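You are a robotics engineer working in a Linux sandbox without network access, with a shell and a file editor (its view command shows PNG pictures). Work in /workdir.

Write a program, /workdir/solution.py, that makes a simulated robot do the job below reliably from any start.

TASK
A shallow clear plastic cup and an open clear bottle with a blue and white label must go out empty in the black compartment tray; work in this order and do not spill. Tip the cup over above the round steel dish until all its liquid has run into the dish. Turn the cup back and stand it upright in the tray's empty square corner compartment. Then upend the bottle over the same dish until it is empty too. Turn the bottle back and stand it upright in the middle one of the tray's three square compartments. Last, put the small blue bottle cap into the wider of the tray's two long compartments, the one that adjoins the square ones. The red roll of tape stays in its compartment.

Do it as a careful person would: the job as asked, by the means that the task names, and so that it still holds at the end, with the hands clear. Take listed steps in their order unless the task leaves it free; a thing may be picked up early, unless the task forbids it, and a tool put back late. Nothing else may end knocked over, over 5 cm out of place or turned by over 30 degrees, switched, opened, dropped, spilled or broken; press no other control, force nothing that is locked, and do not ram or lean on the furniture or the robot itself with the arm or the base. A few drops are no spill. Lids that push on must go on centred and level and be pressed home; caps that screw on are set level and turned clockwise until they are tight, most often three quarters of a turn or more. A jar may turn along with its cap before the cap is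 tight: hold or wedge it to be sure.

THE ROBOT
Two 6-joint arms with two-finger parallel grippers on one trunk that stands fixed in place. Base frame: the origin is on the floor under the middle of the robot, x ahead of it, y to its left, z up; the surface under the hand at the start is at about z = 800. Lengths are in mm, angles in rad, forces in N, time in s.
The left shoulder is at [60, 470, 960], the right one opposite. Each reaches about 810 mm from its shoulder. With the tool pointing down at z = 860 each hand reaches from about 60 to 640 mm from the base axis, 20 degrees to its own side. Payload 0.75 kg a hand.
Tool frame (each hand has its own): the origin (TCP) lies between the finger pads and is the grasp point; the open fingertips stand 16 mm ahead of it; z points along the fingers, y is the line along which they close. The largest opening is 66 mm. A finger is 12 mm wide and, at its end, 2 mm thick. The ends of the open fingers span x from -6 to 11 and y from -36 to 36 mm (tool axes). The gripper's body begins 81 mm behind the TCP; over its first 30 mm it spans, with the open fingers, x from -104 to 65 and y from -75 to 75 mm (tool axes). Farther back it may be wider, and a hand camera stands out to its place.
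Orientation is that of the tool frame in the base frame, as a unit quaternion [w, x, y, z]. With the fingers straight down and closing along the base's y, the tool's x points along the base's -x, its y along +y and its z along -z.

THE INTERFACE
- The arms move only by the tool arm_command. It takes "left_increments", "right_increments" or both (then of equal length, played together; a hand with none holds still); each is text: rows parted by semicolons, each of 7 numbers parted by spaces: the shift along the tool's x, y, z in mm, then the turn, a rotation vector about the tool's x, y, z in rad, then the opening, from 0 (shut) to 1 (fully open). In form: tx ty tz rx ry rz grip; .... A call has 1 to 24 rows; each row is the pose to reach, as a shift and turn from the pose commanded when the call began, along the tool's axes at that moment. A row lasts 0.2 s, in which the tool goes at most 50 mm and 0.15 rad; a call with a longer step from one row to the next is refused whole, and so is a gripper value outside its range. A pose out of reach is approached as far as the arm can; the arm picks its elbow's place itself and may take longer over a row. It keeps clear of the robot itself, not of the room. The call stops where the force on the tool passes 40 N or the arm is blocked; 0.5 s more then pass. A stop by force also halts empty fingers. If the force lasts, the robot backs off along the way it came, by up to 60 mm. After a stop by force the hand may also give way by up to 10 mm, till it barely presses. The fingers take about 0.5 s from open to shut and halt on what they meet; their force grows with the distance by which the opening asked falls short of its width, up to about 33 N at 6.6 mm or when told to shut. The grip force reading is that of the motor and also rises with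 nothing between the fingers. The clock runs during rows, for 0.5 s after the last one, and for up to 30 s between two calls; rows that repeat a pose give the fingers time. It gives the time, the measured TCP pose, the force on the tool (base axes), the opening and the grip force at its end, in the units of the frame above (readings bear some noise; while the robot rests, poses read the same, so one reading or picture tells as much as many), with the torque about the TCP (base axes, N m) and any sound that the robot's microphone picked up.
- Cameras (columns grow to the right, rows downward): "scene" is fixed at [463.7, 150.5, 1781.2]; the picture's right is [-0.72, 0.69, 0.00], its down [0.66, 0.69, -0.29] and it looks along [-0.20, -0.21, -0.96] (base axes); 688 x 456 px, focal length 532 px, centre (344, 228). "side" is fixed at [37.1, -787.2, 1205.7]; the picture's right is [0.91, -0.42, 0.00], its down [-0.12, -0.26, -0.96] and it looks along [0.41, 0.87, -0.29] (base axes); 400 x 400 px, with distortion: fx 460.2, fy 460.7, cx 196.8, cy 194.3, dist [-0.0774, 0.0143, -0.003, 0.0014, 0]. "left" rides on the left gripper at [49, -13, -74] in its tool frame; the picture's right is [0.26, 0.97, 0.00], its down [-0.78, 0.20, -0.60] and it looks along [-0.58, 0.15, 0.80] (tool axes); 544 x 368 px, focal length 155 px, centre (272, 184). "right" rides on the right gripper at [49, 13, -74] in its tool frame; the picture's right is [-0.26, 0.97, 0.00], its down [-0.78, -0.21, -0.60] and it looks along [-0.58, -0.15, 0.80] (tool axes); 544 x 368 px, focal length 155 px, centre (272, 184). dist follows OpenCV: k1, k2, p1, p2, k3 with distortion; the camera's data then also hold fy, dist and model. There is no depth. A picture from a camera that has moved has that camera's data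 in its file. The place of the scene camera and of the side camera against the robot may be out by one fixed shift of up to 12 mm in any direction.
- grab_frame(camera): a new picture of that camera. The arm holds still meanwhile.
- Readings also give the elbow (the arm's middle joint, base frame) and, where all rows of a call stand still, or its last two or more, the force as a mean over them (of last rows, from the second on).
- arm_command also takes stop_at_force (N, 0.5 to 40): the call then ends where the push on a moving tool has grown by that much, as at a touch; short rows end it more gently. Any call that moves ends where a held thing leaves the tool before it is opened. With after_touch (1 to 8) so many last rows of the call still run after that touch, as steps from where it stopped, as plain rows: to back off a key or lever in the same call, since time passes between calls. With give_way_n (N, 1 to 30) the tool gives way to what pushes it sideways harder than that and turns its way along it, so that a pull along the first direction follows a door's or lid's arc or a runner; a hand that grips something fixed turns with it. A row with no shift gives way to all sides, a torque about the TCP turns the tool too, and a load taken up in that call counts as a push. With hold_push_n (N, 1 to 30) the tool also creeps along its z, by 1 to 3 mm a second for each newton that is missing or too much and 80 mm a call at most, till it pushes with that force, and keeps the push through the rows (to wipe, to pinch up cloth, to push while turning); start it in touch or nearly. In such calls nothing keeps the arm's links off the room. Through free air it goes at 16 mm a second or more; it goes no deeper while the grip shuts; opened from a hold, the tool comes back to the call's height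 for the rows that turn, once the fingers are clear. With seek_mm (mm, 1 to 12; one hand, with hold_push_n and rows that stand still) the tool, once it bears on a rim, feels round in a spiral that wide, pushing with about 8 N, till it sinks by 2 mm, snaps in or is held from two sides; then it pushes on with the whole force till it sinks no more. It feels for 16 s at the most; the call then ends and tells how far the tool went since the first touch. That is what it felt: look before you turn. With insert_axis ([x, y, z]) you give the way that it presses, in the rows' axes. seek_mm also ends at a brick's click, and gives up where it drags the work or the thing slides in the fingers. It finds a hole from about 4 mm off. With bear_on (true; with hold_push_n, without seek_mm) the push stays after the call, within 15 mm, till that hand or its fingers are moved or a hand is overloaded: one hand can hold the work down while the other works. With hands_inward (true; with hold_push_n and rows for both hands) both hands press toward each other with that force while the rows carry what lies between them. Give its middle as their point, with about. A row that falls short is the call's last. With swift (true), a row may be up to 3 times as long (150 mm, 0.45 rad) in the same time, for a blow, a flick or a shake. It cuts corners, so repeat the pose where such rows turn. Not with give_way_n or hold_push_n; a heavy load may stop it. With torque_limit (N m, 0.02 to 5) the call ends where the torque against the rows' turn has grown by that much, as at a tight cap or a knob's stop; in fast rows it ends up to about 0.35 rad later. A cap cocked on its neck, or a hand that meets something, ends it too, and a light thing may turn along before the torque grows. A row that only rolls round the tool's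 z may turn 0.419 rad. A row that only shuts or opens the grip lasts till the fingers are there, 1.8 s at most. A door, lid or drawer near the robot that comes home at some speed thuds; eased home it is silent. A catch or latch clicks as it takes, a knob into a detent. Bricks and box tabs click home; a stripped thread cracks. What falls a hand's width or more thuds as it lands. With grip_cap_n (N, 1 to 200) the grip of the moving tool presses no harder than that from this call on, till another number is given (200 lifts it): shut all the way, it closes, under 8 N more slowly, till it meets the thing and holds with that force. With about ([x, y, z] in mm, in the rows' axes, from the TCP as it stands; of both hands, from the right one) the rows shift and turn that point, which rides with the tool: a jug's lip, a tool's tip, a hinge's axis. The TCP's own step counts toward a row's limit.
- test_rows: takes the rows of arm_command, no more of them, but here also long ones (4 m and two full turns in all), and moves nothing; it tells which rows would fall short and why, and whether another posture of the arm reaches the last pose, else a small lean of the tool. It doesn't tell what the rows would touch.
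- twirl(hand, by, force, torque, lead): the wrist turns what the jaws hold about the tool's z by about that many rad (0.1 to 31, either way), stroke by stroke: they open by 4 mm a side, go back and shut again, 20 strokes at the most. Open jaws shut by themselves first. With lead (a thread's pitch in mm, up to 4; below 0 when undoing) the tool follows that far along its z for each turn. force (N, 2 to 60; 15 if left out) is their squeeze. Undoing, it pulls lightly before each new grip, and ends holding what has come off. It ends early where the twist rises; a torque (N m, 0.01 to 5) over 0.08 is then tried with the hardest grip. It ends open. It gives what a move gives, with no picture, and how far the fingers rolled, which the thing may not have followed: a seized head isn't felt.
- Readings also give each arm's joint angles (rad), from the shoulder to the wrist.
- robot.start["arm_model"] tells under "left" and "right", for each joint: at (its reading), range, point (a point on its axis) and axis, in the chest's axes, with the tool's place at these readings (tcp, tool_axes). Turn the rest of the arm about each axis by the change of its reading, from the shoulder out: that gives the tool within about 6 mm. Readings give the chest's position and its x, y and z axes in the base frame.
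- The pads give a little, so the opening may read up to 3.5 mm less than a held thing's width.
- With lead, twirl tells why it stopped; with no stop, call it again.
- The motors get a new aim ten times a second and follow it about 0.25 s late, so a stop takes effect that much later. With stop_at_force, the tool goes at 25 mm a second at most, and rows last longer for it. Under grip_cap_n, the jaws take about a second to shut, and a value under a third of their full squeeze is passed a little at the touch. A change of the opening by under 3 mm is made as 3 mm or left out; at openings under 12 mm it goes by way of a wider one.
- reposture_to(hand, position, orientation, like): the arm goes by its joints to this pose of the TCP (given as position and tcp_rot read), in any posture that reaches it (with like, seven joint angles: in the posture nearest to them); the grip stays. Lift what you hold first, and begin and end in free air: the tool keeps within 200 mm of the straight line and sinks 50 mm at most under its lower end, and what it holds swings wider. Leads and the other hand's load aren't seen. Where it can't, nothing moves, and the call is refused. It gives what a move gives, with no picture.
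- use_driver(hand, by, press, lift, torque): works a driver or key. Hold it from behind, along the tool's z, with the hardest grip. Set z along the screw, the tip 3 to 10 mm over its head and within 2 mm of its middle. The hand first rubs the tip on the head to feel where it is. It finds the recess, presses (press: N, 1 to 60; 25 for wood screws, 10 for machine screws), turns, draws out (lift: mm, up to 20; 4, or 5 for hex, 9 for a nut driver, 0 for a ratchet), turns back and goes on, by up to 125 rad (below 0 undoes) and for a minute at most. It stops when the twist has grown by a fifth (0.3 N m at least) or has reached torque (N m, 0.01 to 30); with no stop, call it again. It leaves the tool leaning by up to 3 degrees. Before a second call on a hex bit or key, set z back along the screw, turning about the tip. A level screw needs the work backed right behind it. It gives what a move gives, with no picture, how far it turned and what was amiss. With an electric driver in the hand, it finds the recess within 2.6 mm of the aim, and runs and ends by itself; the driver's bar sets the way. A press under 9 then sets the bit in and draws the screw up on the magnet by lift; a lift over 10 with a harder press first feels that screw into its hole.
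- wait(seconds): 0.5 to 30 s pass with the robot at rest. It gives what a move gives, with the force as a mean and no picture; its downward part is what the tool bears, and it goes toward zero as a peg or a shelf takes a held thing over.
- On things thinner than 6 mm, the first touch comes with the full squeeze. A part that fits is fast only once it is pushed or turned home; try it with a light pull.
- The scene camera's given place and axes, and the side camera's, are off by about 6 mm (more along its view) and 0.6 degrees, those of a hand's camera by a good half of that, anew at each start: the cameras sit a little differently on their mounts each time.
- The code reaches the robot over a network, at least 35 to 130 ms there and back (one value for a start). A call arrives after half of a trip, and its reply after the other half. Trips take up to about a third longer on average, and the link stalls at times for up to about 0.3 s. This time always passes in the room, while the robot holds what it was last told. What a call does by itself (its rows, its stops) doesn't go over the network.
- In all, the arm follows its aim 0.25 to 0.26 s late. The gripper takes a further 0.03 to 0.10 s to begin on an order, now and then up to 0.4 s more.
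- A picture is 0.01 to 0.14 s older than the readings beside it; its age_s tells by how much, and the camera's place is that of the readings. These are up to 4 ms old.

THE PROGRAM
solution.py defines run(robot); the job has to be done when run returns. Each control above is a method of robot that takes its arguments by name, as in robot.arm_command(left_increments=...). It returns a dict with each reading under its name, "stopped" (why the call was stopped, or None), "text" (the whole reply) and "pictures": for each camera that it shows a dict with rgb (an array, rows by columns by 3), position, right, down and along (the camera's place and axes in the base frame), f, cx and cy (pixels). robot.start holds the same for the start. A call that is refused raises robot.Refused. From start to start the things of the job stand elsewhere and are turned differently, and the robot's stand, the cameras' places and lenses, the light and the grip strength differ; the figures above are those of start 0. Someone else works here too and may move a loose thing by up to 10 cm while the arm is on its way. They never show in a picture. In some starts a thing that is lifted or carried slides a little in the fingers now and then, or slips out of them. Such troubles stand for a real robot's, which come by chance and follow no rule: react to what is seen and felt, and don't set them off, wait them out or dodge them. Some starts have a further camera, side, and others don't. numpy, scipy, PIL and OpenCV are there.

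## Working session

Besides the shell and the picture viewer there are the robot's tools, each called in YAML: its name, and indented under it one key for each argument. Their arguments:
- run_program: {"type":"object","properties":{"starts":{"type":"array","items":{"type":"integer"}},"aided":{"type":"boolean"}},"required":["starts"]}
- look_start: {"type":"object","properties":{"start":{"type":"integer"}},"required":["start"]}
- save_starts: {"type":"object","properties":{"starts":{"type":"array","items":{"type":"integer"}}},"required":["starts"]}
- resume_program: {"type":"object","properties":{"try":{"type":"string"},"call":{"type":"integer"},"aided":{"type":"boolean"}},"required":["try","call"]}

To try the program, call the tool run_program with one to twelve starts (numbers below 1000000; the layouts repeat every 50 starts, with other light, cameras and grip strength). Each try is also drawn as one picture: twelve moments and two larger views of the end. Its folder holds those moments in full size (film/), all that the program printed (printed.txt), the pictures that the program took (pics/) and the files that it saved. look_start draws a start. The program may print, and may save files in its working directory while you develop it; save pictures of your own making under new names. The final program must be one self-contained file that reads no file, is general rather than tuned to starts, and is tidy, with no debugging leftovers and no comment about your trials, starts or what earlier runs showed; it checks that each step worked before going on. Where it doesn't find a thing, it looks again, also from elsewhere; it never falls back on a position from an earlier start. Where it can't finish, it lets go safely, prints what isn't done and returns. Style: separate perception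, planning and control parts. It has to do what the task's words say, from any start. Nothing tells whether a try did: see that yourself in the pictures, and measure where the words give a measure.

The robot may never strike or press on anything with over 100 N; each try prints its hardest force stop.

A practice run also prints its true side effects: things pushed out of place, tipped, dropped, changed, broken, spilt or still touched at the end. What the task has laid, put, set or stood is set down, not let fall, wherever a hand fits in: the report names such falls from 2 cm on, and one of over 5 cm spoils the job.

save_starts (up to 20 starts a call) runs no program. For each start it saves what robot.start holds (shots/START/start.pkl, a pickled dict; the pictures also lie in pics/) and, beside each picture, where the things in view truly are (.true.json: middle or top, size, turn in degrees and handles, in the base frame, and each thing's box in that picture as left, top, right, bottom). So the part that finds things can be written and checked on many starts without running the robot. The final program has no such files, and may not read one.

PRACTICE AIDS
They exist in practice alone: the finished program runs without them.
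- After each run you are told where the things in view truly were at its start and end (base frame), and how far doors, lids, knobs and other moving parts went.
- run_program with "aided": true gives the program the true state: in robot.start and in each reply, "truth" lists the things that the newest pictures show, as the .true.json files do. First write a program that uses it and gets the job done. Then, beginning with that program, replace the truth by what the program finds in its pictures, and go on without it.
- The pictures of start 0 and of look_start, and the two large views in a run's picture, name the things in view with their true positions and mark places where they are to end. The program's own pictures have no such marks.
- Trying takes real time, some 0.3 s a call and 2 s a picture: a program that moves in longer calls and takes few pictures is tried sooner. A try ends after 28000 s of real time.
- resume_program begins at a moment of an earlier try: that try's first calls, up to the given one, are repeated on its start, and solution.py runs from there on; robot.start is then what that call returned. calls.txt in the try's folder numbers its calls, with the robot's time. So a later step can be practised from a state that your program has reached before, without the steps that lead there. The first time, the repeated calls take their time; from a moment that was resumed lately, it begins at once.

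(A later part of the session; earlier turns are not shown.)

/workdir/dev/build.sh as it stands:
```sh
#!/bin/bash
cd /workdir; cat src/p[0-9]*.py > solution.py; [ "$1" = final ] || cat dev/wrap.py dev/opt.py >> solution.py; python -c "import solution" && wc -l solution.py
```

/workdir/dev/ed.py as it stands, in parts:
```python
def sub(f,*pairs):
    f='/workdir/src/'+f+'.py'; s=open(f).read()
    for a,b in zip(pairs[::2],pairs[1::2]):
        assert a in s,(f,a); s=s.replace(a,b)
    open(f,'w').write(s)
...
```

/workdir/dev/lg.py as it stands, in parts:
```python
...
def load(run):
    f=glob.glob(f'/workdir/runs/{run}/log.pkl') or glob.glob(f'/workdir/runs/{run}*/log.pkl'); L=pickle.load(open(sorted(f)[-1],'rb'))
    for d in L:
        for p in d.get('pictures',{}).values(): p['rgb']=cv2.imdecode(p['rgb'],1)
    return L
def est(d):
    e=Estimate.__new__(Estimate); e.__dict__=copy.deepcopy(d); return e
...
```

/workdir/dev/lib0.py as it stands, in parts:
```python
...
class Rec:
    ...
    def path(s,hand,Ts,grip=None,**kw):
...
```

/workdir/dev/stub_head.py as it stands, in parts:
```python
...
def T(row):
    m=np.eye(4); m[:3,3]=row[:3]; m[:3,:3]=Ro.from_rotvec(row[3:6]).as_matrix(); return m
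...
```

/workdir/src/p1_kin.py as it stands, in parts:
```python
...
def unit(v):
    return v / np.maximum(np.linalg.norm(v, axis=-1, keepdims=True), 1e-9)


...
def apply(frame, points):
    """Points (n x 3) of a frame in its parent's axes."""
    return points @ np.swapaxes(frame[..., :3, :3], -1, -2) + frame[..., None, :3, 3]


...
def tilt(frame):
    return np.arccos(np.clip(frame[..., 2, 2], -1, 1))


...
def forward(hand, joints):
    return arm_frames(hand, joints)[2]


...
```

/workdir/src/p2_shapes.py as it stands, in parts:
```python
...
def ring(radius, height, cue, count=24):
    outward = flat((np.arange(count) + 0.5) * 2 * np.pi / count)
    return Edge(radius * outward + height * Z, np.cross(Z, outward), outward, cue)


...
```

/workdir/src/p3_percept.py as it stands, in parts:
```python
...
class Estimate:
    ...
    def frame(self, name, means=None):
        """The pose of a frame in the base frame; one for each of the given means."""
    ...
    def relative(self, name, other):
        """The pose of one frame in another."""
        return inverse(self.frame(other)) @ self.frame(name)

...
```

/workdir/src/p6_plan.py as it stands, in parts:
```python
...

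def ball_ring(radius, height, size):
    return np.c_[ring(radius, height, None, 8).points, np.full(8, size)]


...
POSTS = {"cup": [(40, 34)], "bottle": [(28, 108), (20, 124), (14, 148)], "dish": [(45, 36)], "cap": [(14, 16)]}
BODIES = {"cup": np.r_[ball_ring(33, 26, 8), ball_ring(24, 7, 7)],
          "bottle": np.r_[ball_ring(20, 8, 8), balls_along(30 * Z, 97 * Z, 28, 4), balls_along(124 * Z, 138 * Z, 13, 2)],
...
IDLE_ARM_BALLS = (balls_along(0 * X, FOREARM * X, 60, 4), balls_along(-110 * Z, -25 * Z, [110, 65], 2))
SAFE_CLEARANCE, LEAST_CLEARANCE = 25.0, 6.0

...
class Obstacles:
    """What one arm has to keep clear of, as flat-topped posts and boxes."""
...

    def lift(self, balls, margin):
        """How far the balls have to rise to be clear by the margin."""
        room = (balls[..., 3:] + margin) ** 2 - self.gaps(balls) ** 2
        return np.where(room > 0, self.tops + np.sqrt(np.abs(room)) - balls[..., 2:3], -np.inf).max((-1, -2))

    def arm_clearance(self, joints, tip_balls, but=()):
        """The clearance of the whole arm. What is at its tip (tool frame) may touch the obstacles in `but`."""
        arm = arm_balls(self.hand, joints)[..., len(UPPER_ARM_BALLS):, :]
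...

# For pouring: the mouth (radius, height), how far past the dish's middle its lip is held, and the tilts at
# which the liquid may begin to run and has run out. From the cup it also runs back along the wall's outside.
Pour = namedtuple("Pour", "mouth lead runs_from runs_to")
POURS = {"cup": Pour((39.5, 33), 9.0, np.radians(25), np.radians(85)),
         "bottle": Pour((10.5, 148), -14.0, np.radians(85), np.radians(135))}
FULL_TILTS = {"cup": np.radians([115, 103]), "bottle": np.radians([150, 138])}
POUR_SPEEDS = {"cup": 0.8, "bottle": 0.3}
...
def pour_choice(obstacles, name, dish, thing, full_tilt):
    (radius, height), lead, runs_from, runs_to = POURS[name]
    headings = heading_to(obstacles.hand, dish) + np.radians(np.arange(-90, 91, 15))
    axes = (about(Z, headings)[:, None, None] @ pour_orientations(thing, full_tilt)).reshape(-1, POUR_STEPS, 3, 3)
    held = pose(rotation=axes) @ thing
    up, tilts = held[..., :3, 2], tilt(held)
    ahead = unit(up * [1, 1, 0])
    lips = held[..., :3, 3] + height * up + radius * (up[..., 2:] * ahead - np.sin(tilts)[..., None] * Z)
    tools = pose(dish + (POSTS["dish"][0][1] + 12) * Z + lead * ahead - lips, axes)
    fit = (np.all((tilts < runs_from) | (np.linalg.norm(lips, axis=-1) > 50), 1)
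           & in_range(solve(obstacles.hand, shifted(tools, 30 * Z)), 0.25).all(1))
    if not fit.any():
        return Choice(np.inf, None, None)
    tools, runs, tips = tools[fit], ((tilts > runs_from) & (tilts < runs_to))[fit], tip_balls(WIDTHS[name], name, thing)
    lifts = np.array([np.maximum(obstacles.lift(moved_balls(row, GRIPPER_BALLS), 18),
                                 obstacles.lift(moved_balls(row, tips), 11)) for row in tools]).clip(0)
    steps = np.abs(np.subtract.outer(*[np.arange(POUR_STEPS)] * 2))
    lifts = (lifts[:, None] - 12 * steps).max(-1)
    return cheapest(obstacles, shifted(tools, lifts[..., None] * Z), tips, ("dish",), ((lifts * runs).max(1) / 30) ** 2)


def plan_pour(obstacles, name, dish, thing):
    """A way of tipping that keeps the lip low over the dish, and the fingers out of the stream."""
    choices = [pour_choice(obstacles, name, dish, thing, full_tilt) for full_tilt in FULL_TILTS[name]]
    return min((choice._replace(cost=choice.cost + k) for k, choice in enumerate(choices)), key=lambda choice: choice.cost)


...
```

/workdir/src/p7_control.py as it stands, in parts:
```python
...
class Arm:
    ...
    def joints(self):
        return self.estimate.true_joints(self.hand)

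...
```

View /workdir/dev/m2.png

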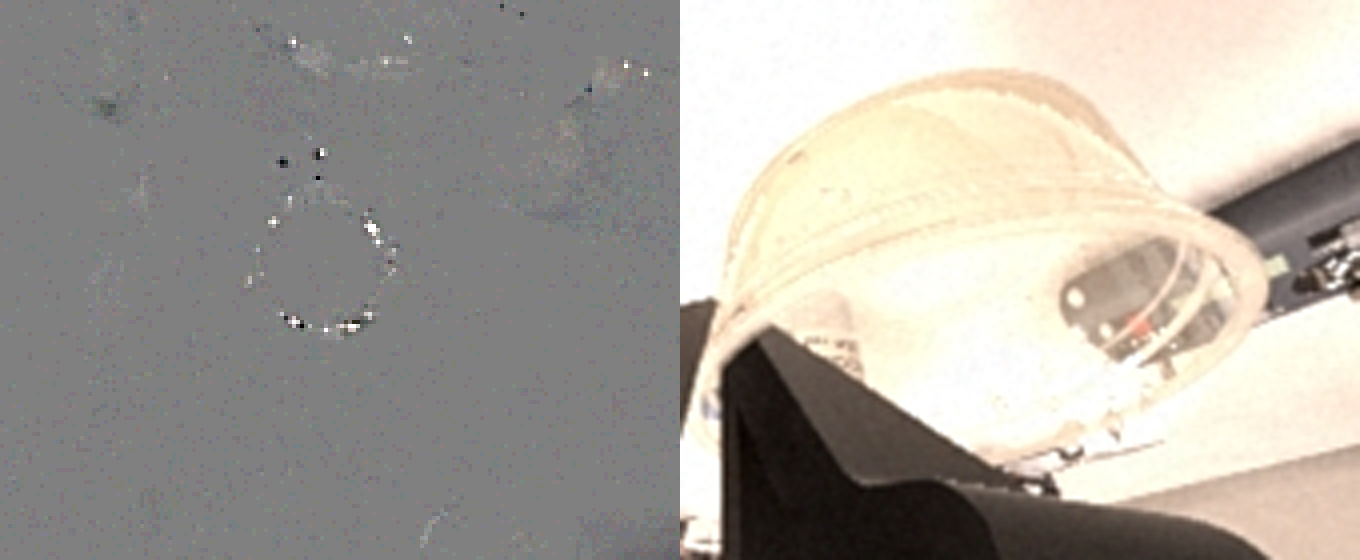

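```bash
cd /workdir/dev; export OMP_NUM_THREADS=1 OPENBLAS_NUM_THREADS=1; : > opt.py; ./build.sh; cat lg.py | head -30; cat pl2.py | head -40; cat ed.py
```

```text
1860 solution.py
from off import *
def load(run):
    f=glob.glob(f'/workdir/runs/{run}/log.pkl') or glob.glob(f'/workdir/runs/{run}*/log.pkl'); L=pickle.load(open(sorted(f)[-1],'rb'))
    for d in L:
        for p in d.get('pictures',{}).values(): p['rgb']=cv2.imdecode(p['rgb'],1)
    return L
def est(d):
    e=Estimate.__new__(Estimate); e.__dict__=copy.deepcopy(d); return e
def tru(d): return {k:t for k,n in NAMES.items() for t in d.get('truth',[]) if t['name']==n}
def listing(L,a=0,b=9999,moves=True):
    for i,d in enumerate(L):
        if not a<=i<=b: continue
        if d['call']=='note': print(i,'##',d['text'])
        elif d['call']=='grab_frame':
            c=list(d['pictures'])[0]
            if 'post' in d:
                e=est(d['post']); T=tru(d); m=d['match']; s=''
                for k in THINGS:
                    if k in m['shares']:
                        s+=f" {k} {m['shares'][k]:.2f}/{m['counts'][k]}"
                        if k in T: s+=str((apply(e.frame(k),np.array([[0,0,T[k]['size'][2]/2]]))[0]-T[k]['centre']).round().astype(int)).replace('  ',' ')
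                print(i,c,s, '%.2f'%m['shares'][c] if c in m['shares'] else '')
        elif 'miss' in d and moves: print(i,'  t%.0f'%d['t'],d['hand'][0],d['off'].round(1),(d['miss']*1e3).round().astype(int),'F%.0f'%np.linalg.norm(d[d['hand']+'_wrist_force']),'g%.1f'%d[d['hand']+'_finger_gap'])
        if d.get('stopped'): print(i,'STOP',d['stopped'])
def overlay(d,z=1.4,gamma=1.):
    c,p=list(d['pictures'].items())[0]; rgb=np.uint8(255*(p['rgb']/255.)**gamma)
    if c=='side' or 'post' not in d: return cv2.resize(rgb,None,fx=z,fy=z,interpolation=cv2.INTER_CUBIC)
    e=est(d['post']); return draw(Matcher(e,Picture(c,p),list(d['match']['shares'])),rgb,z)
def show(L,idx,n=3,z=0.95,raw=False,gamma=1.,crop=None):
    ims=[]
from off import *
import json
class R: pass
for h in HANDS:
    print(h, forward(h,PARK)[:3,3], forward(h,PARK)[:3,2])
    for q in lookout_postures(h):
        t=forward(h,q); print(q,in_range(q),t[:3,3],t[:3,:3]@[-.58,.15*-MIRROR[h],.8])
for n in ('cup','bottle','cap'):
    for g in list(grips(n))[::3]:
        q=waiting_posture('left',g.thing); print(n,q,forward('left',q)[:3,3])
seen=set()
for s in range(40):
    st=pickle.load(open(f'/workdir/shots/{s}/start.pkl','rb'))
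    tr=json.load(open(glob.glob(f'/workdir/shots/{s}/pics/*scene.true.json')[0])); tr=tr['things'] if isinstance(tr,dict) else tr
    W=true_xy(tr)
    if len(W)<5 or tuple(W['tray']) in seen: continue
    seen.add(tuple(W['tray']))
    e=truth_est(st,W)
    for h in HANDS: e.joints[h]=PARK
    e.attach('cup','tray',pose([-39,75,4]),[0]*6); e.attach('bottle','tray',pose([-38,0,4]),[0]*6)
    spots=bare_spots(e,Picture('scene',st['pictures']['scene']))
    t=time.time()
    try:
        er=plan_errand(e,'cap',-1,False,spots); print(s,W['tray'],len(spots),er.hand,np.degrees(np.arcsin(-er.grip.thing[2,2])).round(),er.stopover,'%.1fs'%(time.time()-t))
        for c,o,g in grip_options(e,'cap',e.frame('cap')[:3,3] if er.stopover is None else er.stopover,lambda g:goal_frames('cap',e.frame('tray'),-1,g.thing))[:1]:
            p=plan_place(o,'cap',goal_frames('cap',e.frame('tray'),-1,g.thing),g.thing); print('    ',o.hand,round(c,2),p.joints[-1],p.tool[-1][:3,3],p.tool[-1][:3,2],o.arm_clearance(p.joints,finger_balls(36),('tray','bench')))
    except Trouble as x: print(s,W['tray'],x)
def sub(f,*pairs):
    f='/workdir/src/'+f+'.py'; s=open(f).read()
    for a,b in zip(pairs[::2],pairs[1::2]):
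        assert a in s,(f,a); s=s.replace(a,b)
    open(f,'w').write(s)
def cut(f,a,b,new):
    f='/workdir/src/'+f+'.py'; s=open(f).read(); i=s.index(a); j=s.index(b,i) if b else len(s)
    open(f,'w').write(s[:i]+new+s[j:])
```

```bash
cd /workdir/dev; export OMP_NUM_THREADS=1 OPENBLAS_NUM_THREADS=1; head -12 off.py; cat > ph.py <<'EOF'
"""replan logged pours; lip heights and true clearance to the dish"""
from lg import *
from multiprocessing import Pool
def cases():
    if os.path.exists('pours.pkl'): return pickle.load(open('pours.pkl','rb'))
    out=[]
    for f in sorted(glob.glob('/workdir/runs/01[1-6]_*/log.pkl')):
        L=pickle.load(open(f,'rb'))
        for i,d in enumerate(L):
            if d['call']=='note' and d['text'].startswith('pour '):
                p=[x for x in L[:i] if 'post' in x]
                if p: out.append((f.split('/')[-2],d['text'].split()[1],p[-1]['post']))
    pickle.dump(out,open('pours.pkl','wb')); return out
def surf(prof):
    zs=np.linspace(prof[0,1],prof[-1,1],12 if prof[-1,1]<50 else 50)
    return np.concatenate([ring(np.interp(z,prof[:,1],prof[:,0]),z,None,72).points for z in zs])
S={'cup':surf(np.r_[CUP,[[40.2,33]]]),'bottle':surf(BOTTLE)}
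WALL=np.r_[np.linspace([33.8,6],[43,33.3],15),[[45,33.3]]]
def one(c):
    run,name,post=c; e=est(post); hand=e.parents['grip']; thing=e.relative(name,hand); dish=e.frame('dish')[:3,3]
    try: p=plan_pour(Obstacles(e,hand),name,dish,thing)
    except Exception as x: return run,name,None
    if np.isinf(p.cost): return run,name,None
    J=np.concatenate([np.linspace(a,b,5)[:-1] for a,b in zip(p.joints,p.joints[1:])]+[p.joints[-1:]]); T=forward(hand,J)
    r,h=POURS[name].mouth; H=T@thing; up=H[:,:3,2]; t=tilt(H); ah=unit(up*[1,1,0])
    lip=H[:,:3,3]+h*up+r*(up[:,2:]*ah-np.sin(t)[:,None]*Z)-dish
    P=apply(H,S[name])-dish; rz=np.stack([np.hypot(P[...,0],P[...,1]),P[...,2]],-1)
    cl=np.linalg.norm(rz[...,None,:]-WALL,axis=-1).min((1,2))
    A=(45,60,75,90) if name=='cup' else (90,100,110,125)
    return run,name,np.r_[[lip[np.argmax(np.degrees(t)>a),2] for a in A],lip[-1,2],cl.min(),np.degrees(t[cl.argmin()]),np.degrees(t[-1]),p.cost]
if __name__=='__main__':
    R=Pool(2).map(one,cases())
    for n in('cup','bottle'):
        v=np.array([r[2] for r in R if r[1]==n and r[2] is not None]); print(n,len(v),'none',sum(r[1]==n and r[2] is None for r in R),'lip x4, end lip, clearance, at tilt, end tilt, cost')
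        for q in (0,10,50,90,100): print('  ',q,np.percentile(v,q,axis=0).round(1))
EOF
sed -i '1a import os' ph.py; time python3 ph.py
```

```text
import pickle, sys, glob, time
exec(''.join(open(f).read() for f in sorted(glob.glob('/workdir/src/p[0-9]*.py'))))
note=snap=logged=lambda *a:None
np.set_printoptions(precision=2,suppress=True,linewidth=200)
NAMES={'tray':'parts tray','dish':'steel dish','cap':'lid','cup':'clear scrap cup','bottle':'alcohol bottle'}
def true_xy(tr): return {k:np.array(t['centre'][:2]) for k,n in NAMES.items() for t in tr if t['name']==n}
def mont(ims,n,f='/workdir/dev/m1.png'):
    ims=list(ims); H=max(i.shape[0] for i in ims); W=max(i.shape[1] for i in ims)
    ims=[cv2.copyMakeBorder(i,0,H-i.shape[0],0,W-i.shape[1],0) for i in ims]
    while len(ims)%n: ims.append(ims[0]*0)
    cv2.imwrite(f,np.vstack([np.hstack(ims[j:j+n]) for j in range(0,len(ims),n)])[...,::-1])
def draw(m,rgb,z=2,mask=False):
cup 43 none 0 lip x4, end lip, clearance, at tilt, end tilt, cost
   0 [ 59.   51.3  48.5  47.1  48.   14.8   3.2 103.    0.6]
   10 [ 59.6  52.   49.   47.4  48.   15.1   3.7 115.    0.7]
   50 [ 60.1  52.6  49.8  47.8  52.6  15.3   4.6 115.1   0.9]
   90 [ 61.   56.4  63.3  72.3  78.9  17.4  35.6 115.2   2.1]
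   100 [ 79.4  83.5  82.5  87.5 109.9  32.4  63.7 115.4   4.1]
bottle 34 none 0 lip x4, end lip, clearance, at tilt, end tilt, cost
   0 [ 81.4  69.   56.9  47.9  49.5  10.8  19.4 138.    2.9]
   10 [ 84.   69.   57.   50.7  59.5  11.8  20.4 138.1   2.9]
   50 [ 84.1  69.9  57.5  55.5  66.6  11.9  20.5 138.4   2.9]
   90 [ 88.9  80.6  73.1  82.4 104.4  12.3  20.9 146.6   3. ]
   100 [ 92.7  87.9  84.5  87.5 113.2  13.1  21.5 150.5   3. ]
real	1m11.319s
user	1m54.220s
sys	0m5.600s
```

```bash
cd /workdir/dev; export OMP_NUM_THREADS=1 OPENBLAS_NUM_THREADS=1; python3 - <<'EOF'
from ed import *
sub('p6_plan',
'''    def lift(self, balls, margin):
        """How far the balls have to rise to be clear by the margin."""
        room = (balls[..., 3:] + margin) ** 2 - self.gaps(balls) ** 2
''','''    def lift(self, balls, margin):
        """How far the balls have to rise to be clear by the margin. They may dip into the dish."""
        gaps, dish = self.gaps(balls), np.flatnonzero(self.names == "dish")
        for k in dish:
            gaps[..., k] += np.maximum(DISH_HOLLOW - np.linalg.norm(balls[..., :2] - self.posts[k, :2], axis=-1), 0)
        room = (balls[..., 3:] + margin) ** 2 - gaps ** 2
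''',
'SAFE_CLEARANCE, LEAST_CLEARANCE = 25.0, 6.0','SAFE_CLEARANCE, LEAST_CLEARANCE, DISH_HOLLOW = 25.0, 6.0, 42.0',
'''# For pouring: the mouth (radius, height), how far past the dish's middle its lip is held, and the tilts at
# which the liquid may begin to run and has run out. From the cup it also runs back along the wall's outside.
Pour = namedtuple("Pour", "mouth lead runs_from runs_to")
POURS = {"cup": Pour((39.5, 33), 9.0, np.radians(25), np.radians(85)),
         "bottle": Pour((10.5, 148), -14.0, np.radians(85), np.radians(135))}
''','''# For pouring: the mouth (radius, height); where its lip is held (past the dish's middle, above the bench), low so
# that nothing splashes; and the tilts at which the liquid may begin to run and has run out.
Pour = namedtuple("Pour", "mouth lip runs_from runs_to")
POURS = {"cup": Pour((39.5, 33), (9.0, 38.0), np.radians(25), np.radians(85)),
         "bottle": Pour((10.5, 148), (-14.0, 46.0), np.radians(85), np.radians(135))}
''',
'(radius, height), lead, runs_from, runs_to = POURS[name]','(radius, height), (lead, level), runs_from, runs_to = POURS[name]',
'dish + (POSTS["dish"][0][1] + 12) * Z + lead * ahead','dish + level * Z + lead * ahead')
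EOF
time python3 ph.py
```

```text
cup 43 none 0 lip x4, end lip, clearance, at tilt, end tilt, cost
   0 [ 49.5  39.6  37.3  37.1  38.    5.6  20.8 103.    0.8]
   10 [ 49.9  40.1  37.6  37.2  38.    7.1  47.5 115.    0.8]
   50 [ 51.   41.1  38.   37.8  50.2   9.1  54.3 115.1   1.1]
   90 [ 52.   45.2  50.6  57.7  76.6  11.   62.7 115.2   2.4]
   100 [ 77.1  83.5  82.5  87.5 100.3  19.7  66.2 115.4   5.1]
bottle 34 none 0 lip x4, end lip, clearance, at tilt, end tilt, cost
   0 [ 81.4  69.   56.9  46.4  49.5  10.8  19.4 138.    3. ]
   10 [ 84.   69.   57.   50.7  59.5  11.8  20.4 138.1   3. ]
   50 [ 84.1  69.6  57.5  55.5  66.6  11.9  20.5 138.3   3.1]
   90 [ 84.5  79.   71.8  82.2  96.1  12.3  20.9 138.7   3.2]
   100 [ 92.7  87.9  84.5  87.5 113.2  13.   21.4 150.4   3.2]
real	1m9.874s
user	2m1.533s
sys	0m4.340s
```

```bash
cd /workdir/dev; export OMP_NUM_THREADS=1 OPENBLAS_NUM_THREADS=1; python3 - <<'EOF'
from ed import *
sub('p6_plan',
'''def ball_ring(radius, height, size):
    return np.c_[ring(radius, height, None, 8).points, np.full(8, size)]''',
'''def ball_ring(radius, height, size, count=8):
    return np.c_[ring(radius, height, None, count).points, np.full(count, size)]''',
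'np.r_[ball_ring(33, 26, 8), ball_ring(24, 7, 7)]','np.r_[ball_ring(33, 27, 8, 16), ball_ring(25, 6, 7, 16)]')
EOF
cat >> ph.py <<'EOF'
    for r in R:
        if r[1]=='cup' and r[2] is not None and (r[2][:3].max()>56 or r[2][5]<8): print(r[0],r[2].round(1))
EOF
time python3 ph.py
```

```text
cup 43 none 0 lip x4, end lip, clearance, at tilt, end tilt, cost
   0 [ 52.4  42.6  37.3  37.1  38.    8.1  29.2 103.    0.9]
   10 [ 52.7  43.2  37.7  37.2  38.    9.6  46.2 115.    0.9]
   50 [ 53.1  43.7  38.   37.8  50.2  11.2  54.3 115.1   1.1]
   90 [ 53.6  45.9  50.6  57.7  76.6  12.4  65.9 115.2   2.4]
   100 [ 77.1  83.5  82.5  87.5 100.3  19.7  72.  115.3   5.1]
bottle 34 none 0 lip x4, end lip, clearance, at tilt, end tilt, cost
   0 [ 81.4  69.   56.9  46.4  49.5  10.8  19.4 138.    3. ]
   10 [ 84.   69.   57.   50.7  59.5  11.8  20.4 138.1   3. ]
   50 [ 84.1  69.6  57.5  55.5  66.6  11.9  20.5 138.3   3.1]
   90 [ 84.5  79.   71.8  82.2  96.1  12.3  20.9 138.7   3.2]
   100 [ 92.7  87.9  84.5  87.5 113.2  13.   21.4 150.4   3.2]
011_start18 [ 52.7  56.9  58.4  58.6  72.9  12.6  44.8 115.    1.2]
011_start22 [ 68.7  75.6  74.2  57.9  43.7  14.9  35.3 103.1   3.7]
012_start128 [ 77.1  83.5  78.2  75.7  87.2  19.7  35.6 115.1   3.9]
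014_start0 [ 53.8  70.4  82.5  87.5 100.3  12.9  43.9 103.    5.1]
real	1m12.426s
user	2m10.934s
sys	0m4.053s
```

```bash
cd /workdir; ls; ls src dev; wc -l src/*.py; cat dev/build.sh; cat dev/opt.py | wc -c; cat dev/wrap.py
```

```text
dev
pics
runs
shots
solution.py
src
start0
dev:
a1.py
a10.py
a11.py
a12.py
a13.py
a2.py
a3.py
a4.py
a5.py
a6.py
a7.py
a8.py
a9.py
bm.py
build.sh
c1.py
c2.py
c3.py
cal0.pkl
cal1.pkl
calib.py
calib2.py
cq.py
crop.py
d0.txt
d1.py
d1.txt
d2.py
dd.py
df.py
e1.py
e10.py
e11.py
e12.py
e13.py
e2.py
e3.py
e4.py
e5.py
e6.py
e7.py
e8.py
e9.py
ed.py
faults.py
fit0.py
hs.py
ih.py
inj.py
k1.py
lg.py
lib0.py
m1.png
m2.png
m3.png
mk.sh
mont.py
ms.py
ms2.py
o5.pkl
off.py
opt.py
ph.py
pics.py
pl1.py
pl2.py
poses1.pkl
poses2.pkl
pours.pkl
pr.py
rows8.py
rp.py
s1.py
sh.py
sl.py
sq.py
src_012
stub_head.py
tab.py
tl.py
tl2.py
wrap.py
zm.py

src:
p1_kin.py
p2_shapes.py
p3_percept.py
p4_find.py
p5_eyes.py
p6_plan.py
p7_control.py
p8_job.py
  228 src/p1_kin.py
  181 src/p2_shapes.py
  314 src/p3_percept.py
   88 src/p4_find.py
  145 src/p5_eyes.py
  401 src/p6_plan.py
  115 src/p7_control.py
  353 src/p8_job.py
 1825 total
#!/bin/bash
cd /workdir; cat src/p[0-9]*.py > solution.py; [ "$1" = final ] || cat dev/wrap.py dev/opt.py >> solution.py; python -c "import solution" && wc -l solution.py
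0


# ---- development only ----
import pickle, traceback
LOG, DEV = [], {}
def note(*a): LOG.append(dict(call='note', text=' '.join(str(np.round(x, 2)) if isinstance(x, (float, np.ndarray)) else str(x) for x in a)))
def snap(*cams):
    for c in cams:
        try: DEV['robot'].grab_frame(camera=c)
        except Exception: pass
class Logged:
    def __init__(s, robot):
        s._r, s.Refused = robot, robot.Refused
        s.start = s._add('start', {}, robot.start)
    def _add(s, name, kw, r):
        d = {k: v for k, v in r.items() if k not in ('pictures', 'arm_model')}
        d['call'], d['kw'] = name, kw
        if name in ('start', 'grab_frame'):
            d['pictures'] = {c: dict(p, rgb=cv2.imencode('.png', p['rgb'])[1]) for c, p in r['pictures'].items()}
        if 'est' in DEV and name == 'grab_frame': d['est'] = copy.deepcopy(DEV['est'].__dict__)
        LOG.append(d)
        return {k: v for k, v in r.items() if k != 'truth'}
    def __getattr__(s, name):
        return lambda **kw: s._add(name, kw, getattr(s._r, name)(**kw))
_init, _follow, _run = Estimate.__init__, Arm.follow, run
def _i(s, start): _init(s, start); DEV['est'] = s
def logged(s, picture, m):
    [d for d in LOG if d['call'] == 'grab_frame' and picture.camera in d['pictures']][-1].update(post=copy.deepcopy(s.estimate.__dict__), match=dict(m._asdict(), mean=0, covariance=0))
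def _w(s, path, *a, **k):
    _follow(s, path, *a, **k); LOG[-1].update(hand=s.hand, miss=path[-1] - s.joints, off=s.tool[:3, 3] - forward(s.hand, path[-1])[:3, 3], goal=path[-1])
Estimate.__init__, Arm.follow = _i, _w
def run(robot):
    DEV['robot'] = Logged(robot)
    try: _run(DEV['robot'])
    except Exception: print(traceback.format_exc()[-900:])
    finally: pickle.dump(LOG, open('log.pkl', 'wb'))
import os, re
START = int((re.findall(r'start(\d+)', os.getcwd()) or [-1])[-1])
```

```bash
cd /workdir; cat src/p6_plan.py
```

```text
# ======================================================================================
# Planning
# ======================================================================================

def ball_ring(radius, height, size, count=8):
    return np.c_[ring(radius, height, None, count).points, np.full(count, size)]


# The things as upright posts (radius, height) to keep clear of, and as balls while they are held.
POSTS = {"cup": [(40, 34)], "bottle": [(28, 108), (20, 124), (14, 148)], "dish": [(45, 36)], "cap": [(14, 16)]}
BODIES = {"cup": np.r_[ball_ring(33, 27, 8, 16), ball_ring(25, 6, 7, 16)],
          "bottle": np.r_[ball_ring(20, 8, 8), balls_along(30 * Z, 97 * Z, 28, 4), balls_along(124 * Z, 138 * Z, 13, 2)],
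          "cap": ball_ring(7, 8, 8)}
TRAY_BOX, PLINTH_BOX = np.array([85, 120, 35]), np.array([195, 700, 845])
IDLE_ARM_BALLS = (balls_along(0 * X, FOREARM * X, 60, 4), balls_along(-110 * Z, -25 * Z, [110, 65], 2))
SAFE_CLEARANCE, LEAST_CLEARANCE, DISH_HOLLOW = 25.0, 6.0, 42.0

# The posture of an idle arm, and those from which a hand's camera looks down on the bench.
PARK = np.array([0, -0.3, 1.7, 0, 1.5, 0])
LOOKOUTS = np.array([[0.2, 0.1, 1.4, 0, 1.9, 0], [0.7, 0.25, 1.2, 0, 1.9, 0], [1.0, 0.45, 0.95, 0, 1.9, 0]])

# A grip: the thing's pose in the tool frame, the stations of the approach in the thing's frame, and the jaws' opening.
Grip = namedtuple("Grip", "name thing approach gap")
Choice = namedtuple("Choice", "cost joints tool")


class Obstacles:
    """What one arm has to keep clear of, as flat-topped posts and boxes."""

    def __init__(self, estimate, hand, other_joints=PARK):
        self.hand = hand
        names, posts = ["bench"], [(0, 0, 1e4, estimate.frame("bench")[2, 3])]
        for name, shape in POSTS.items():
            if estimate.stands(name):
                x, y, z = estimate.frame(name)[:3, 3]
                names += [name] * len(shape)
                posts += [(x, y, radius, z + height) for radius, height in shape]
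        for frame, balls in zip(arm_frames(other_hand(hand), other_joints)[1:], IDLE_ARM_BALLS):
            names += ["arm"] * len(balls)
            posts += [(x, y, radius, z + radius) for x, y, z, radius in moved_balls(frame, balls)]
        self.posts, self.boxes = np.array(posts), [(np.eye(4), PLINTH_BOX)]
        self.tray = estimate.frame("tray") if estimate.stands("tray") else None
        if self.tray is not None:
            self.boxes.append((self.tray, TRAY_BOX))
        self.names = np.array(names + ["plinth", "tray"][:len(self.boxes)])
        self.tops = np.r_[self.posts[:, 3], [frame[2, 3] + box[2] for frame, box in self.boxes]]

    def without(self, name):
        rest = copy.copy(self)
        rest.tops = np.where(self.names == name, 0, self.tops)
        return rest

    def gaps(self, balls):
        """Level distances from the balls' centres to the obstacles."""
        gaps = [np.hypot(balls[..., :1] - self.posts[:, 0], balls[..., 1:2] - self.posts[:, 1]) - self.posts[:, 2]]
        for frame, box in self.boxes:
            outside = np.abs((balls[..., :2] - frame[:2, 3]) @ frame[:2, :2]) - box[:2]
            gaps.append(np.linalg.norm(np.maximum(outside, 0), axis=-1, keepdims=True))
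        return np.maximum(np.concatenate(gaps, -1), 0)

    def clearance(self, balls, but=()):
        above, gaps = balls[..., 2:3] - self.tops, self.gaps(balls)
        distances = np.where(gaps > 0, np.hypot(gaps, np.maximum(above, 0)), above) - balls[..., 3:]
        return distances[..., ~np.isin(self.names, but)].min((-1, -2))

    def lift(self, balls, margin):
        """How far the balls have to rise to be clear by the margin. They may dip into the dish."""
        gaps, dish = self.gaps(balls), np.flatnonzero(self.names == "dish")
        for k in dish:
            gaps[..., k] += np.maximum(DISH_HOLLOW - np.linalg.norm(balls[..., :2] - self.posts[k, :2], axis=-1), 0)
        room = (balls[..., 3:] + margin) ** 2 - gaps ** 2
        return np.where(room > 0, self.tops + np.sqrt(np.abs(room)) - balls[..., 2:3], -np.inf).max((-1, -2))

    def arm_clearance(self, joints, tip_balls, but=()):
        """The clearance of the whole arm. What is at its tip (tool frame) may touch the obstacles in `but`."""
        arm = arm_balls(self.hand, joints)[..., len(UPPER_ARM_BALLS):, :]
        return np.minimum(self.clearance(arm), self.clearance(moved_balls(forward(self.hand, joints), tip_balls), but))


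def tip_balls(gap, name=None, thing=None):
    """The fingers, with what they hold."""
    return finger_balls(gap) if name is None else np.r_[finger_balls(gap), moved_balls(thing, BODIES[name])]


def posture_cost(joints):
    """Postures near a joint's limit, or with a rolled forearm, cost more."""
    room = np.minimum(joints - JOINT_LOW, JOINT_HIGH - joints)
    return np.sum(np.maximum(1 - room / 0.3, 0) ** 2, -1) + 0.3 * joints[..., 3] ** 2 + 0.03 * joints[..., 5] ** 2


def clearance_cost(clearance):
    return np.where(clearance < LEAST_CLEARANCE, np.inf, 3 * np.maximum(1 - clearance / SAFE_CLEARANCE, 0) ** 2)


def solve_paths(hand, tools):
    """Joint angles along each row of tool poses, and which rows the arm can follow."""
    joints = [solve(hand, tools[:, 0])]
    for k in range(1, tools.shape[1]):
        joints.append(solve(hand, tools[:, k], joints[-1]))
    joints = np.stack(joints, 1)
    return joints, in_range(joints).all(1) & (np.abs(np.diff(joints, axis=1)).max((1, 2)) < 0.7)


def cheapest(obstacles, tools, tips, but, extra=0.0, precise=False):
    """Of rows of tool poses, the one that the arm follows best. Precise moves want a bent wrist."""
    joints, possible = solve_paths(obstacles.hand, tools)
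    extra = extra + precise * 0.5 * np.maximum(1 - np.abs(joints[..., 4]).min(1) / 0.3, 0) ** 2
    costs = np.where(possible, posture_cost(joints).max(1) + extra, np.inf)
    for batch in np.array_split(np.argsort(costs)[:possible.sum()], 1 + possible.sum() // 100):
        if len(batch):
            costs[batch] += clearance_cost(obstacles.arm_clearance(joints[batch], tips, but).min(1))
    best = costs.argmin()
    return Choice(costs[best], joints[best], tools[best])


ALL_ROUND = np.radians(np.arange(-180, 180, 2))


def spun(feet, spins):
    return pose(feet, about(Z, spins))


CUP_SLOPE, CUP_PINCH = np.radians(14), np.array([36.5, 29])
PAD_MIDDLE, FINGERTIP = np.array([3.0, 0, 6]), np.array([5.0, 0, 17.5])


def grips(name):
    """The ways to hold a thing. In each the tool heads along the thing's x."""
    if name == "cup":
        for side, pitch in itertools.product((1, -1), np.radians([40, 47, 55, 63])):
            lean = about(X, -side * CUP_SLOPE)
            axes = lean @ tool_axes(0, pitch)
            tool = pose(side * CUP_PINCH[0] * Y + CUP_PINCH[1] * Z - axes @ PAD_MIDDLE, axes)
            yield Grip((name, side, pitch), inverse(tool), np.array([[-45, 0, 55], [0, 0, 32], [0, 0, 0]]) @ lean.T, 32.0)
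    elif name == "bottle":
        for pitch in np.radians([12, 17, 23]):
            axes = tool_axes(0, pitch)
            yield Grip((name, pitch), inverse(pose(85 * Z + axes @ [-2, 0, 5], axes)), np.outer([-75, -42, 0], X), FULL_GAP)
    else:
        for pitch in np.radians([98, 90, 82, 74, 67, 60]):
            axes = tool_axes(0, pitch)
            yield Grip((name, pitch), inverse(pose(8 * Z - axes @ [4, 0, 11], axes)), np.array([[-20, 0, 60], [0, 0, 30], [0, 0, 0]]), 54.0)


# The fingers press from this height above the cup's floor, and aim this far below it: the soft arm limits the force.
PRESS_FROM, PRESS_BEYOND = 12.0, 6.0


def presses():
    """The ways to bring the shut fingers just above the cup's floor."""
    for pitch in np.radians([90, 80, 70, 62]):
        axes = tool_axes(0, pitch)
        tool = pose([25 * np.cos(pitch), 0, PRESS_FROM] - axes @ FINGERTIP, axes)
        yield Grip(("press", pitch), inverse(tool), np.array([[-20, 0, 70], [0, 0, 35], [0, 0, 0]]), 0.0)


WIDTHS = {"cup": 3.2, "bottle": 51.0, "cap": 25.0}
RELEASE_GAPS = {"cup": 13.0, "bottle": FULL_GAP, "cap": 36.0}


def finger_lifts(tools, gap, index):
    """How far tool poses (tray frame) have to rise for the fingers to reach into none but this compartment."""
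    fingers = apply(tools, finger_points(gap))
    return np.where(compartment(fingers, 1.0) == index, 0, TRAY_TOP + 1 - fingers[..., 2]).max(-1).clip(0)


def plan_pick(obstacles, name, frame, grip):
    """From which side to take a thing at this pose: the postures at the stations of the approach."""
    tools = frame @ spun(np.zeros(3), ALL_ROUND)[:, None] @ pose(grip.approach) @ inverse(grip.thing)
    touched, costs, to_tray = (name, "bench"), 0.0, inverse(obstacles.tray)
    index = compartment((to_tray @ frame)[:3, 3], -3)
    if index >= 0:
        lifts = finger_lifts(to_tray @ tools[:, -1], grip.gap, index)
        touched, costs = (*touched, "tray"), np.where(lifts < 6, (lifts / 3) ** 2, np.inf)
    return cheapest(obstacles, tools, tip_balls(grip.gap), touched, costs, precise=True)


def goal_compartment(name, tape_end):
    return {"cup": 1 - tape_end, "bottle": 1, "cap": 3}[name]


def tray_goals(name, tray, tape_end, thing):
    """The poses in which a held thing may be let go in its compartment, and their costs.

    Each is as low as the opening fingers can get between the walls.
    """
    index = goal_compartment(name, tape_end)
    foot = np.r_[OPENINGS[index].mean(0), TRAY_FLOOR]
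    if name == "cap":
        goals = np.array([spun(foot + [0, y, CAP[0, 0] * abs(lean)], spin) @ pose(rotation=about(Y, lean))
                          for lean in (0, -0.11, 0.11, -0.22, 0.22, 0.32) for y in range(-72, 73, 12) for spin in (0, np.pi)])
    else:
        goals = spun(foot + ([2, 0, 0] if name == "bottle" else [2, 2 * tape_end, 0]), ALL_ROUND)
    lifts = finger_lifts(goals @ inverse(thing), RELEASE_GAPS[name], index)
    low = lifts < max(MOST_DROP, lifts.min() + 2)
    return (tray @ shifted(goals, lifts[:, None] * Z))[low], (2 * tilt(goals) + (lifts / 12) ** 2)[low]


def bench_goals(spots):
    goals = spun(spots[:, None], ALL_ROUND[::4]).reshape(-1, 4, 4)
    return goals, np.zeros(len(goals))


def in_compartment(name, place, tape_end):
    """Whether a thing at this pose in the tray's frame stands upright where it belongs."""
    inside = compartment(place[:3, 3], 0.6 * POSTS[name][0][0]) == goal_compartment(name, tape_end)
    return bool(inside and place[2, 3] < TRAY_FLOOR + 8 and tilt(place) < 0.2)


HOVER, MOST_DROP = 46.0, 16.0


def plan_place(obstacles, name, goals, costs, thing):
    """How to set a held thing down: the postures above the goal, halfway and at the goal."""
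    if not len(goals):
        return Choice(np.inf, None, None)
    tools = pose(np.array([1, 0.5, 0])[:, None] * HOVER * Z) @ goals[:, None] @ inverse(thing)
    return cheapest(obstacles, tools, finger_balls(RELEASE_GAPS[name]), ("tray", "bench"), costs, precise=True)


# For pouring: the mouth (radius, height); where its lip is held (past the dish's middle, above the bench), low so
# that nothing splashes; and the tilts at which the liquid may begin to run and has run out.
Pour = namedtuple("Pour", "mouth lip runs_from runs_to")
POURS = {"cup": Pour((39.5, 33), (9.0, 38.0), np.radians(25), np.radians(85)),
         "bottle": Pour((10.5, 148), (-14.0, 46.0), np.radians(85), np.radians(135))}
FULL_TILTS = {"cup": np.radians([115, 103]), "bottle": np.radians([150, 138])}
POUR_SPEEDS = {"cup": 0.8, "bottle": 0.3}
POUR_STEPS = 16


def pour_orientations(thing, full_tilt):
    """Rows of tool orientations that tip the held thing from upright to the full tilt."""
    upright, axis = thing[:3, :3].T, thing[:3, 2]
    pitch, roll = np.arcsin(-upright[2, 2]), np.arctan2(upright[2, 1], -upright[2, 0])
    rolls, shares, rows = np.linspace(0, np.pi, 181), np.linspace(0.05, 1, POUR_STEPS), []
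    for end_pitch, way in itertools.product(np.radians(np.arange(-8, 57, 8)), (1, -1)):
        enough = (tool_axes(0, end_pitch, roll + way * rolls) @ axis)[:, 2] < np.cos(full_tilt)
        for swing, dip in itertools.product((-0.6, -0.3, 0, 0.3, 0.6), (0, 0.3)) if enough.any() else ():
            rows.append(tool_axes(swing * (shares - 0.5), pitch + shares * (end_pitch - pitch) + dip * np.sin(np.pi * shares),
                                  roll + shares * way * rolls[enough.argmax()]))
    return np.array(rows).reshape(-1, POUR_STEPS, 3, 3)


def pour_choice(obstacles, name, dish, thing, full_tilt):
    (radius, height), (lead, level), runs_from, runs_to = POURS[name]
    headings = heading_to(obstacles.hand, dish) + np.radians(np.arange(-90, 91, 15))
    axes = (about(Z, headings)[:, None, None] @ pour_orientations(thing, full_tilt)).reshape(-1, POUR_STEPS, 3, 3)
    held = pose(rotation=axes) @ thing
    up, tilts = held[..., :3, 2], tilt(held)
    ahead = unit(up * [1, 1, 0])
    lips = held[..., :3, 3] + height * up + radius * (up[..., 2:] * ahead - np.sin(tilts)[..., None] * Z)
    tools = pose(dish + level * Z + lead * ahead - lips, axes)
    fit = (np.all((tilts < runs_from) | (np.linalg.norm(lips, axis=-1) > 50), 1)
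           & in_range(solve(obstacles.hand, shifted(tools, 30 * Z)), 0.25).all(1))
    if not fit.any():
        return Choice(np.inf, None, None)
    tools, runs, tips = tools[fit], ((tilts > runs_from) & (tilts < runs_to))[fit], tip_balls(WIDTHS[name], name, thing)
    lifts = np.array([np.maximum(obstacles.lift(moved_balls(row, GRIPPER_BALLS), 18),
                                 obstacles.lift(moved_balls(row, tips), 11)) for row in tools]).clip(0)
    steps = np.abs(np.subtract.outer(*[np.arange(POUR_STEPS)] * 2))
    lifts = (lifts[:, None] - 12 * steps).max(-1)
    return cheapest(obstacles, shifted(tools, lifts[..., None] * Z), tips, ("dish",), ((lifts * runs).max(1) / 30) ** 2)


def plan_pour(obstacles, name, dish, thing):
    """A way of tipping that keeps the lip low over the dish, and the fingers out of the stream."""
    choices = [pour_choice(obstacles, name, dish, thing, full_tilt) for full_tilt in FULL_TILTS[name]]
    return min((choice._replace(cost=choice.cost + k) for k, choice in enumerate(choices)), key=lambda choice: choice.cost)


def levelled(hand, paths, axis):
    """The paths, with the wrist turned so that the held thing's lean changes evenly from end to end."""
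    probes, paths = np.r_[np.zeros((1, 6)), 1e-3 * np.eye(6)[3:]], paths.copy()
    for _ in range(3):
        leans = (forward(hand, paths[..., None, :] + probes)[..., :3, :3] @ axis)[..., :2]
        slopes = (leans[..., 1:, :] - leans[..., :1, :]) / 1e-3
        miss = leans[..., 0, :] - np.linspace(leans[:, 0, 0], leans[:, -1, 0], paths.shape[1], axis=1)
        square = np.swapaxes(slopes, -1, -2) @ slopes + 0.03 * np.eye(2)
        paths[..., 3:] -= (slopes @ np.linalg.solve(square, miss[..., None]))[..., 0]
    return paths


def plan_transit(obstacles, start, goal, tips, axis=None):
    """A clear path between two postures, if need be up and over. `axis` (tool frame) is to stay upright."""
    hand = obstacles.hand

    def corners(joints):
        tool = forward(hand, joints)
        inward = unit((SHOULDER[hand] - tool[:3, 3]) * [1, 1, 0])
        return [joints] + [reach(hand, shifted(tool, up * Z + back * inward), joints)
                           for up, back in ((30, 0), (70, 0), (120, 0), (180, 0), (60, 60), (130, 60), (40, -60))]

    paths = np.array([np.r_[np.linspace(start, a, 7)[:-1], np.linspace(a, b, 30), np.linspace(b, goal, 7)[1:]]
                      for a, b in itertools.product(corners(start), corners(goal))])
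    if axis is not None:
        paths = levelled(hand, paths, axis)
    tools = forward(hand, paths)
    clearances = obstacles.arm_clearance(paths, tips)
    from_start, from_goal = (apart(tools, tools[:, k, None])[0] for k in (0, -1))
    wanted = np.minimum(np.minimum(clearances[:, :1] + 0.25 * from_start, clearances[:, -1:] + 0.25 * from_goal), 35)
    short = (wanted - clearances).max(1)
    unsafe = ((clearances < np.minimum(wanted - 4, 10)).any(1) | ~in_range(paths[:, 1:-1], 0.1).all(1))
    if axis is not None:
        leans = np.arccos((tools[..., :3, :3] @ axis)[..., 2].clip(-1, 1))
        unsafe |= leans.max(1) > leans[:, [0, -1]].max(1) + 0.12
    costs = np.where(unsafe, np.inf, apart(tools[:, 1:], tools[:, :-1])[0].sum(1) + 20 * short)
    if np.isinf(costs.min()):
        raise Trouble("no clear way for the %s arm" % hand)
    return paths[costs.argmin()]


Option = namedtuple("Option", "cost obstacles grip")


def placing_options(estimate, name, goals):
    """The hands and grips with which a thing can be set down at one of goals(thing)."""
    options = []
    for hand, grip in itertools.product(HANDS, grips(name)):
        obstacles = Obstacles(estimate, hand).without(name)
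        options.append(Option(plan_place(obstacles, name, *goals(grip.thing), grip.thing).cost, obstacles, grip))
    return [option for option in options if np.isfinite(option.cost)]


def with_pick(options, name, frame):
    options = [option._replace(cost=option.cost + plan_pick(option.obstacles, name, frame, option.grip).cost)
               for option in options]
    return [option for option in options if np.isfinite(option.cost)]


def with_pour(options, name, dish):
    options = [option._replace(cost=option.cost + plan_pour(option.obstacles, name, dish, option.grip.thing).cost)
               for option in options]
    return [option for option in options if np.isfinite(option.cost)]


def tray_options(estimate, name, tape_end):
    return placing_options(estimate, name, lambda thing: tray_goals(name, estimate.frame("tray"), tape_end, thing))


def roomy_spots(estimate, name, spots):
    """Of these spots on the bench, those with room for the thing and the fingers round it."""
    balls = np.c_[spots + 20 * Z, np.zeros(len(spots))][:, None]
    return spots[Obstacles(estimate, HANDS[0]).without(name).clearance(balls, ("bench",)) > POSTS[name][0][0] + 30]


def stopovers(estimate, name, tape_end, spots):
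    """Spots near the middle between the arms from which some hand can easily take the thing to the tray."""
    spots, options = roomy_spots(estimate, name, spots), tray_options(estimate, name, tape_end)
    farther = np.max([np.linalg.norm(spots - SHOULDER[hand], axis=1) for hand in HANDS], 0)
    spots = spots[np.argsort(farther)][:48:2]
    costs = np.array([min((option.cost for option in with_pick(options, name, pose(spot))), default=np.inf) for spot in spots])
    return spots[costs < costs.min(initial=np.inf) + 1.5]


def choose_grip(estimate, name, tape_end, full, spots, failures):
    """The hand and grip that best suit a thing. If neither hand can do it all, those that get it to a stopover.

    A hand and grip that have failed count for less.
    """
    frame = estimate.frame(name)

    def pouring(options):
        return with_pour(options, name, estimate.frame("dish")[:3, 3]) if full else options

    options = pouring(with_pick(tray_options(estimate, name, tape_end), name, frame))
    if not options:
        goals = bench_goals(stopovers(estimate, name, tape_end, spots))
        options = with_pick(placing_options(estimate, name, lambda thing: goals), name, frame)
        options = pouring(options) or options
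    if not options:
        raise Trouble("neither hand can bring the %s to the tray" % name)
    best = min(options, key=lambda option: option.cost + failures.count((option.obstacles.hand, option.grip.name)))
    return best.obstacles.hand, best.grip


def choose_press(estimate, failures):
    """The hand and its orientation for pressing the cup home."""
    def cost(hand, press):
        plan = plan_pick(Obstacles(estimate, hand), "cup", estimate.frame("cup"), press)
        return plan.cost + 2 * np.cos(press.name[1]) + failures.count((hand, press.name))
    return min(itertools.product(HANDS, presses()), key=lambda option: cost(*option))


def aside_posture(obstacles, joints, tips):
    """A little back and up, so that the cameras see what lay under the hand."""
    tool, swerves = forward(obstacles.hand, joints), np.linspace(-1.2, 1.2, 5)
    shifts = 30 * Z - 90 * flat(np.arctan2(tool[1, 2], tool[0, 2]) + swerves)
    postures = np.array([reach(obstacles.hand, shifted(tool, shift), joints) for shift in shifts])
    costs = posture_cost(postures) + clearance_cost(obstacles.arm_clearance(postures, tips)) + np.abs(swerves)
    costs[~in_range(postures, 0.05)] = np.inf
    return postures[costs.argmin()] if np.isfinite(costs.min()) else joints


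def waiting_posture(hand, thing):
    """Out of the cameras' way, with the held thing upright."""
    wrist = apply(forward(hand, PARK), -WRIST_TO_TCP * Z[None])[0] + 60 * X
    axes = about(Z, ALL_ROUND) @ thing[:3, :3].T
    joints = solve(hand, pose(wrist + WRIST_TO_TCP * axes[:, :, 2], axes))
    return joints[np.where(in_range(joints), posture_cost(joints), np.inf).argmin()]
```

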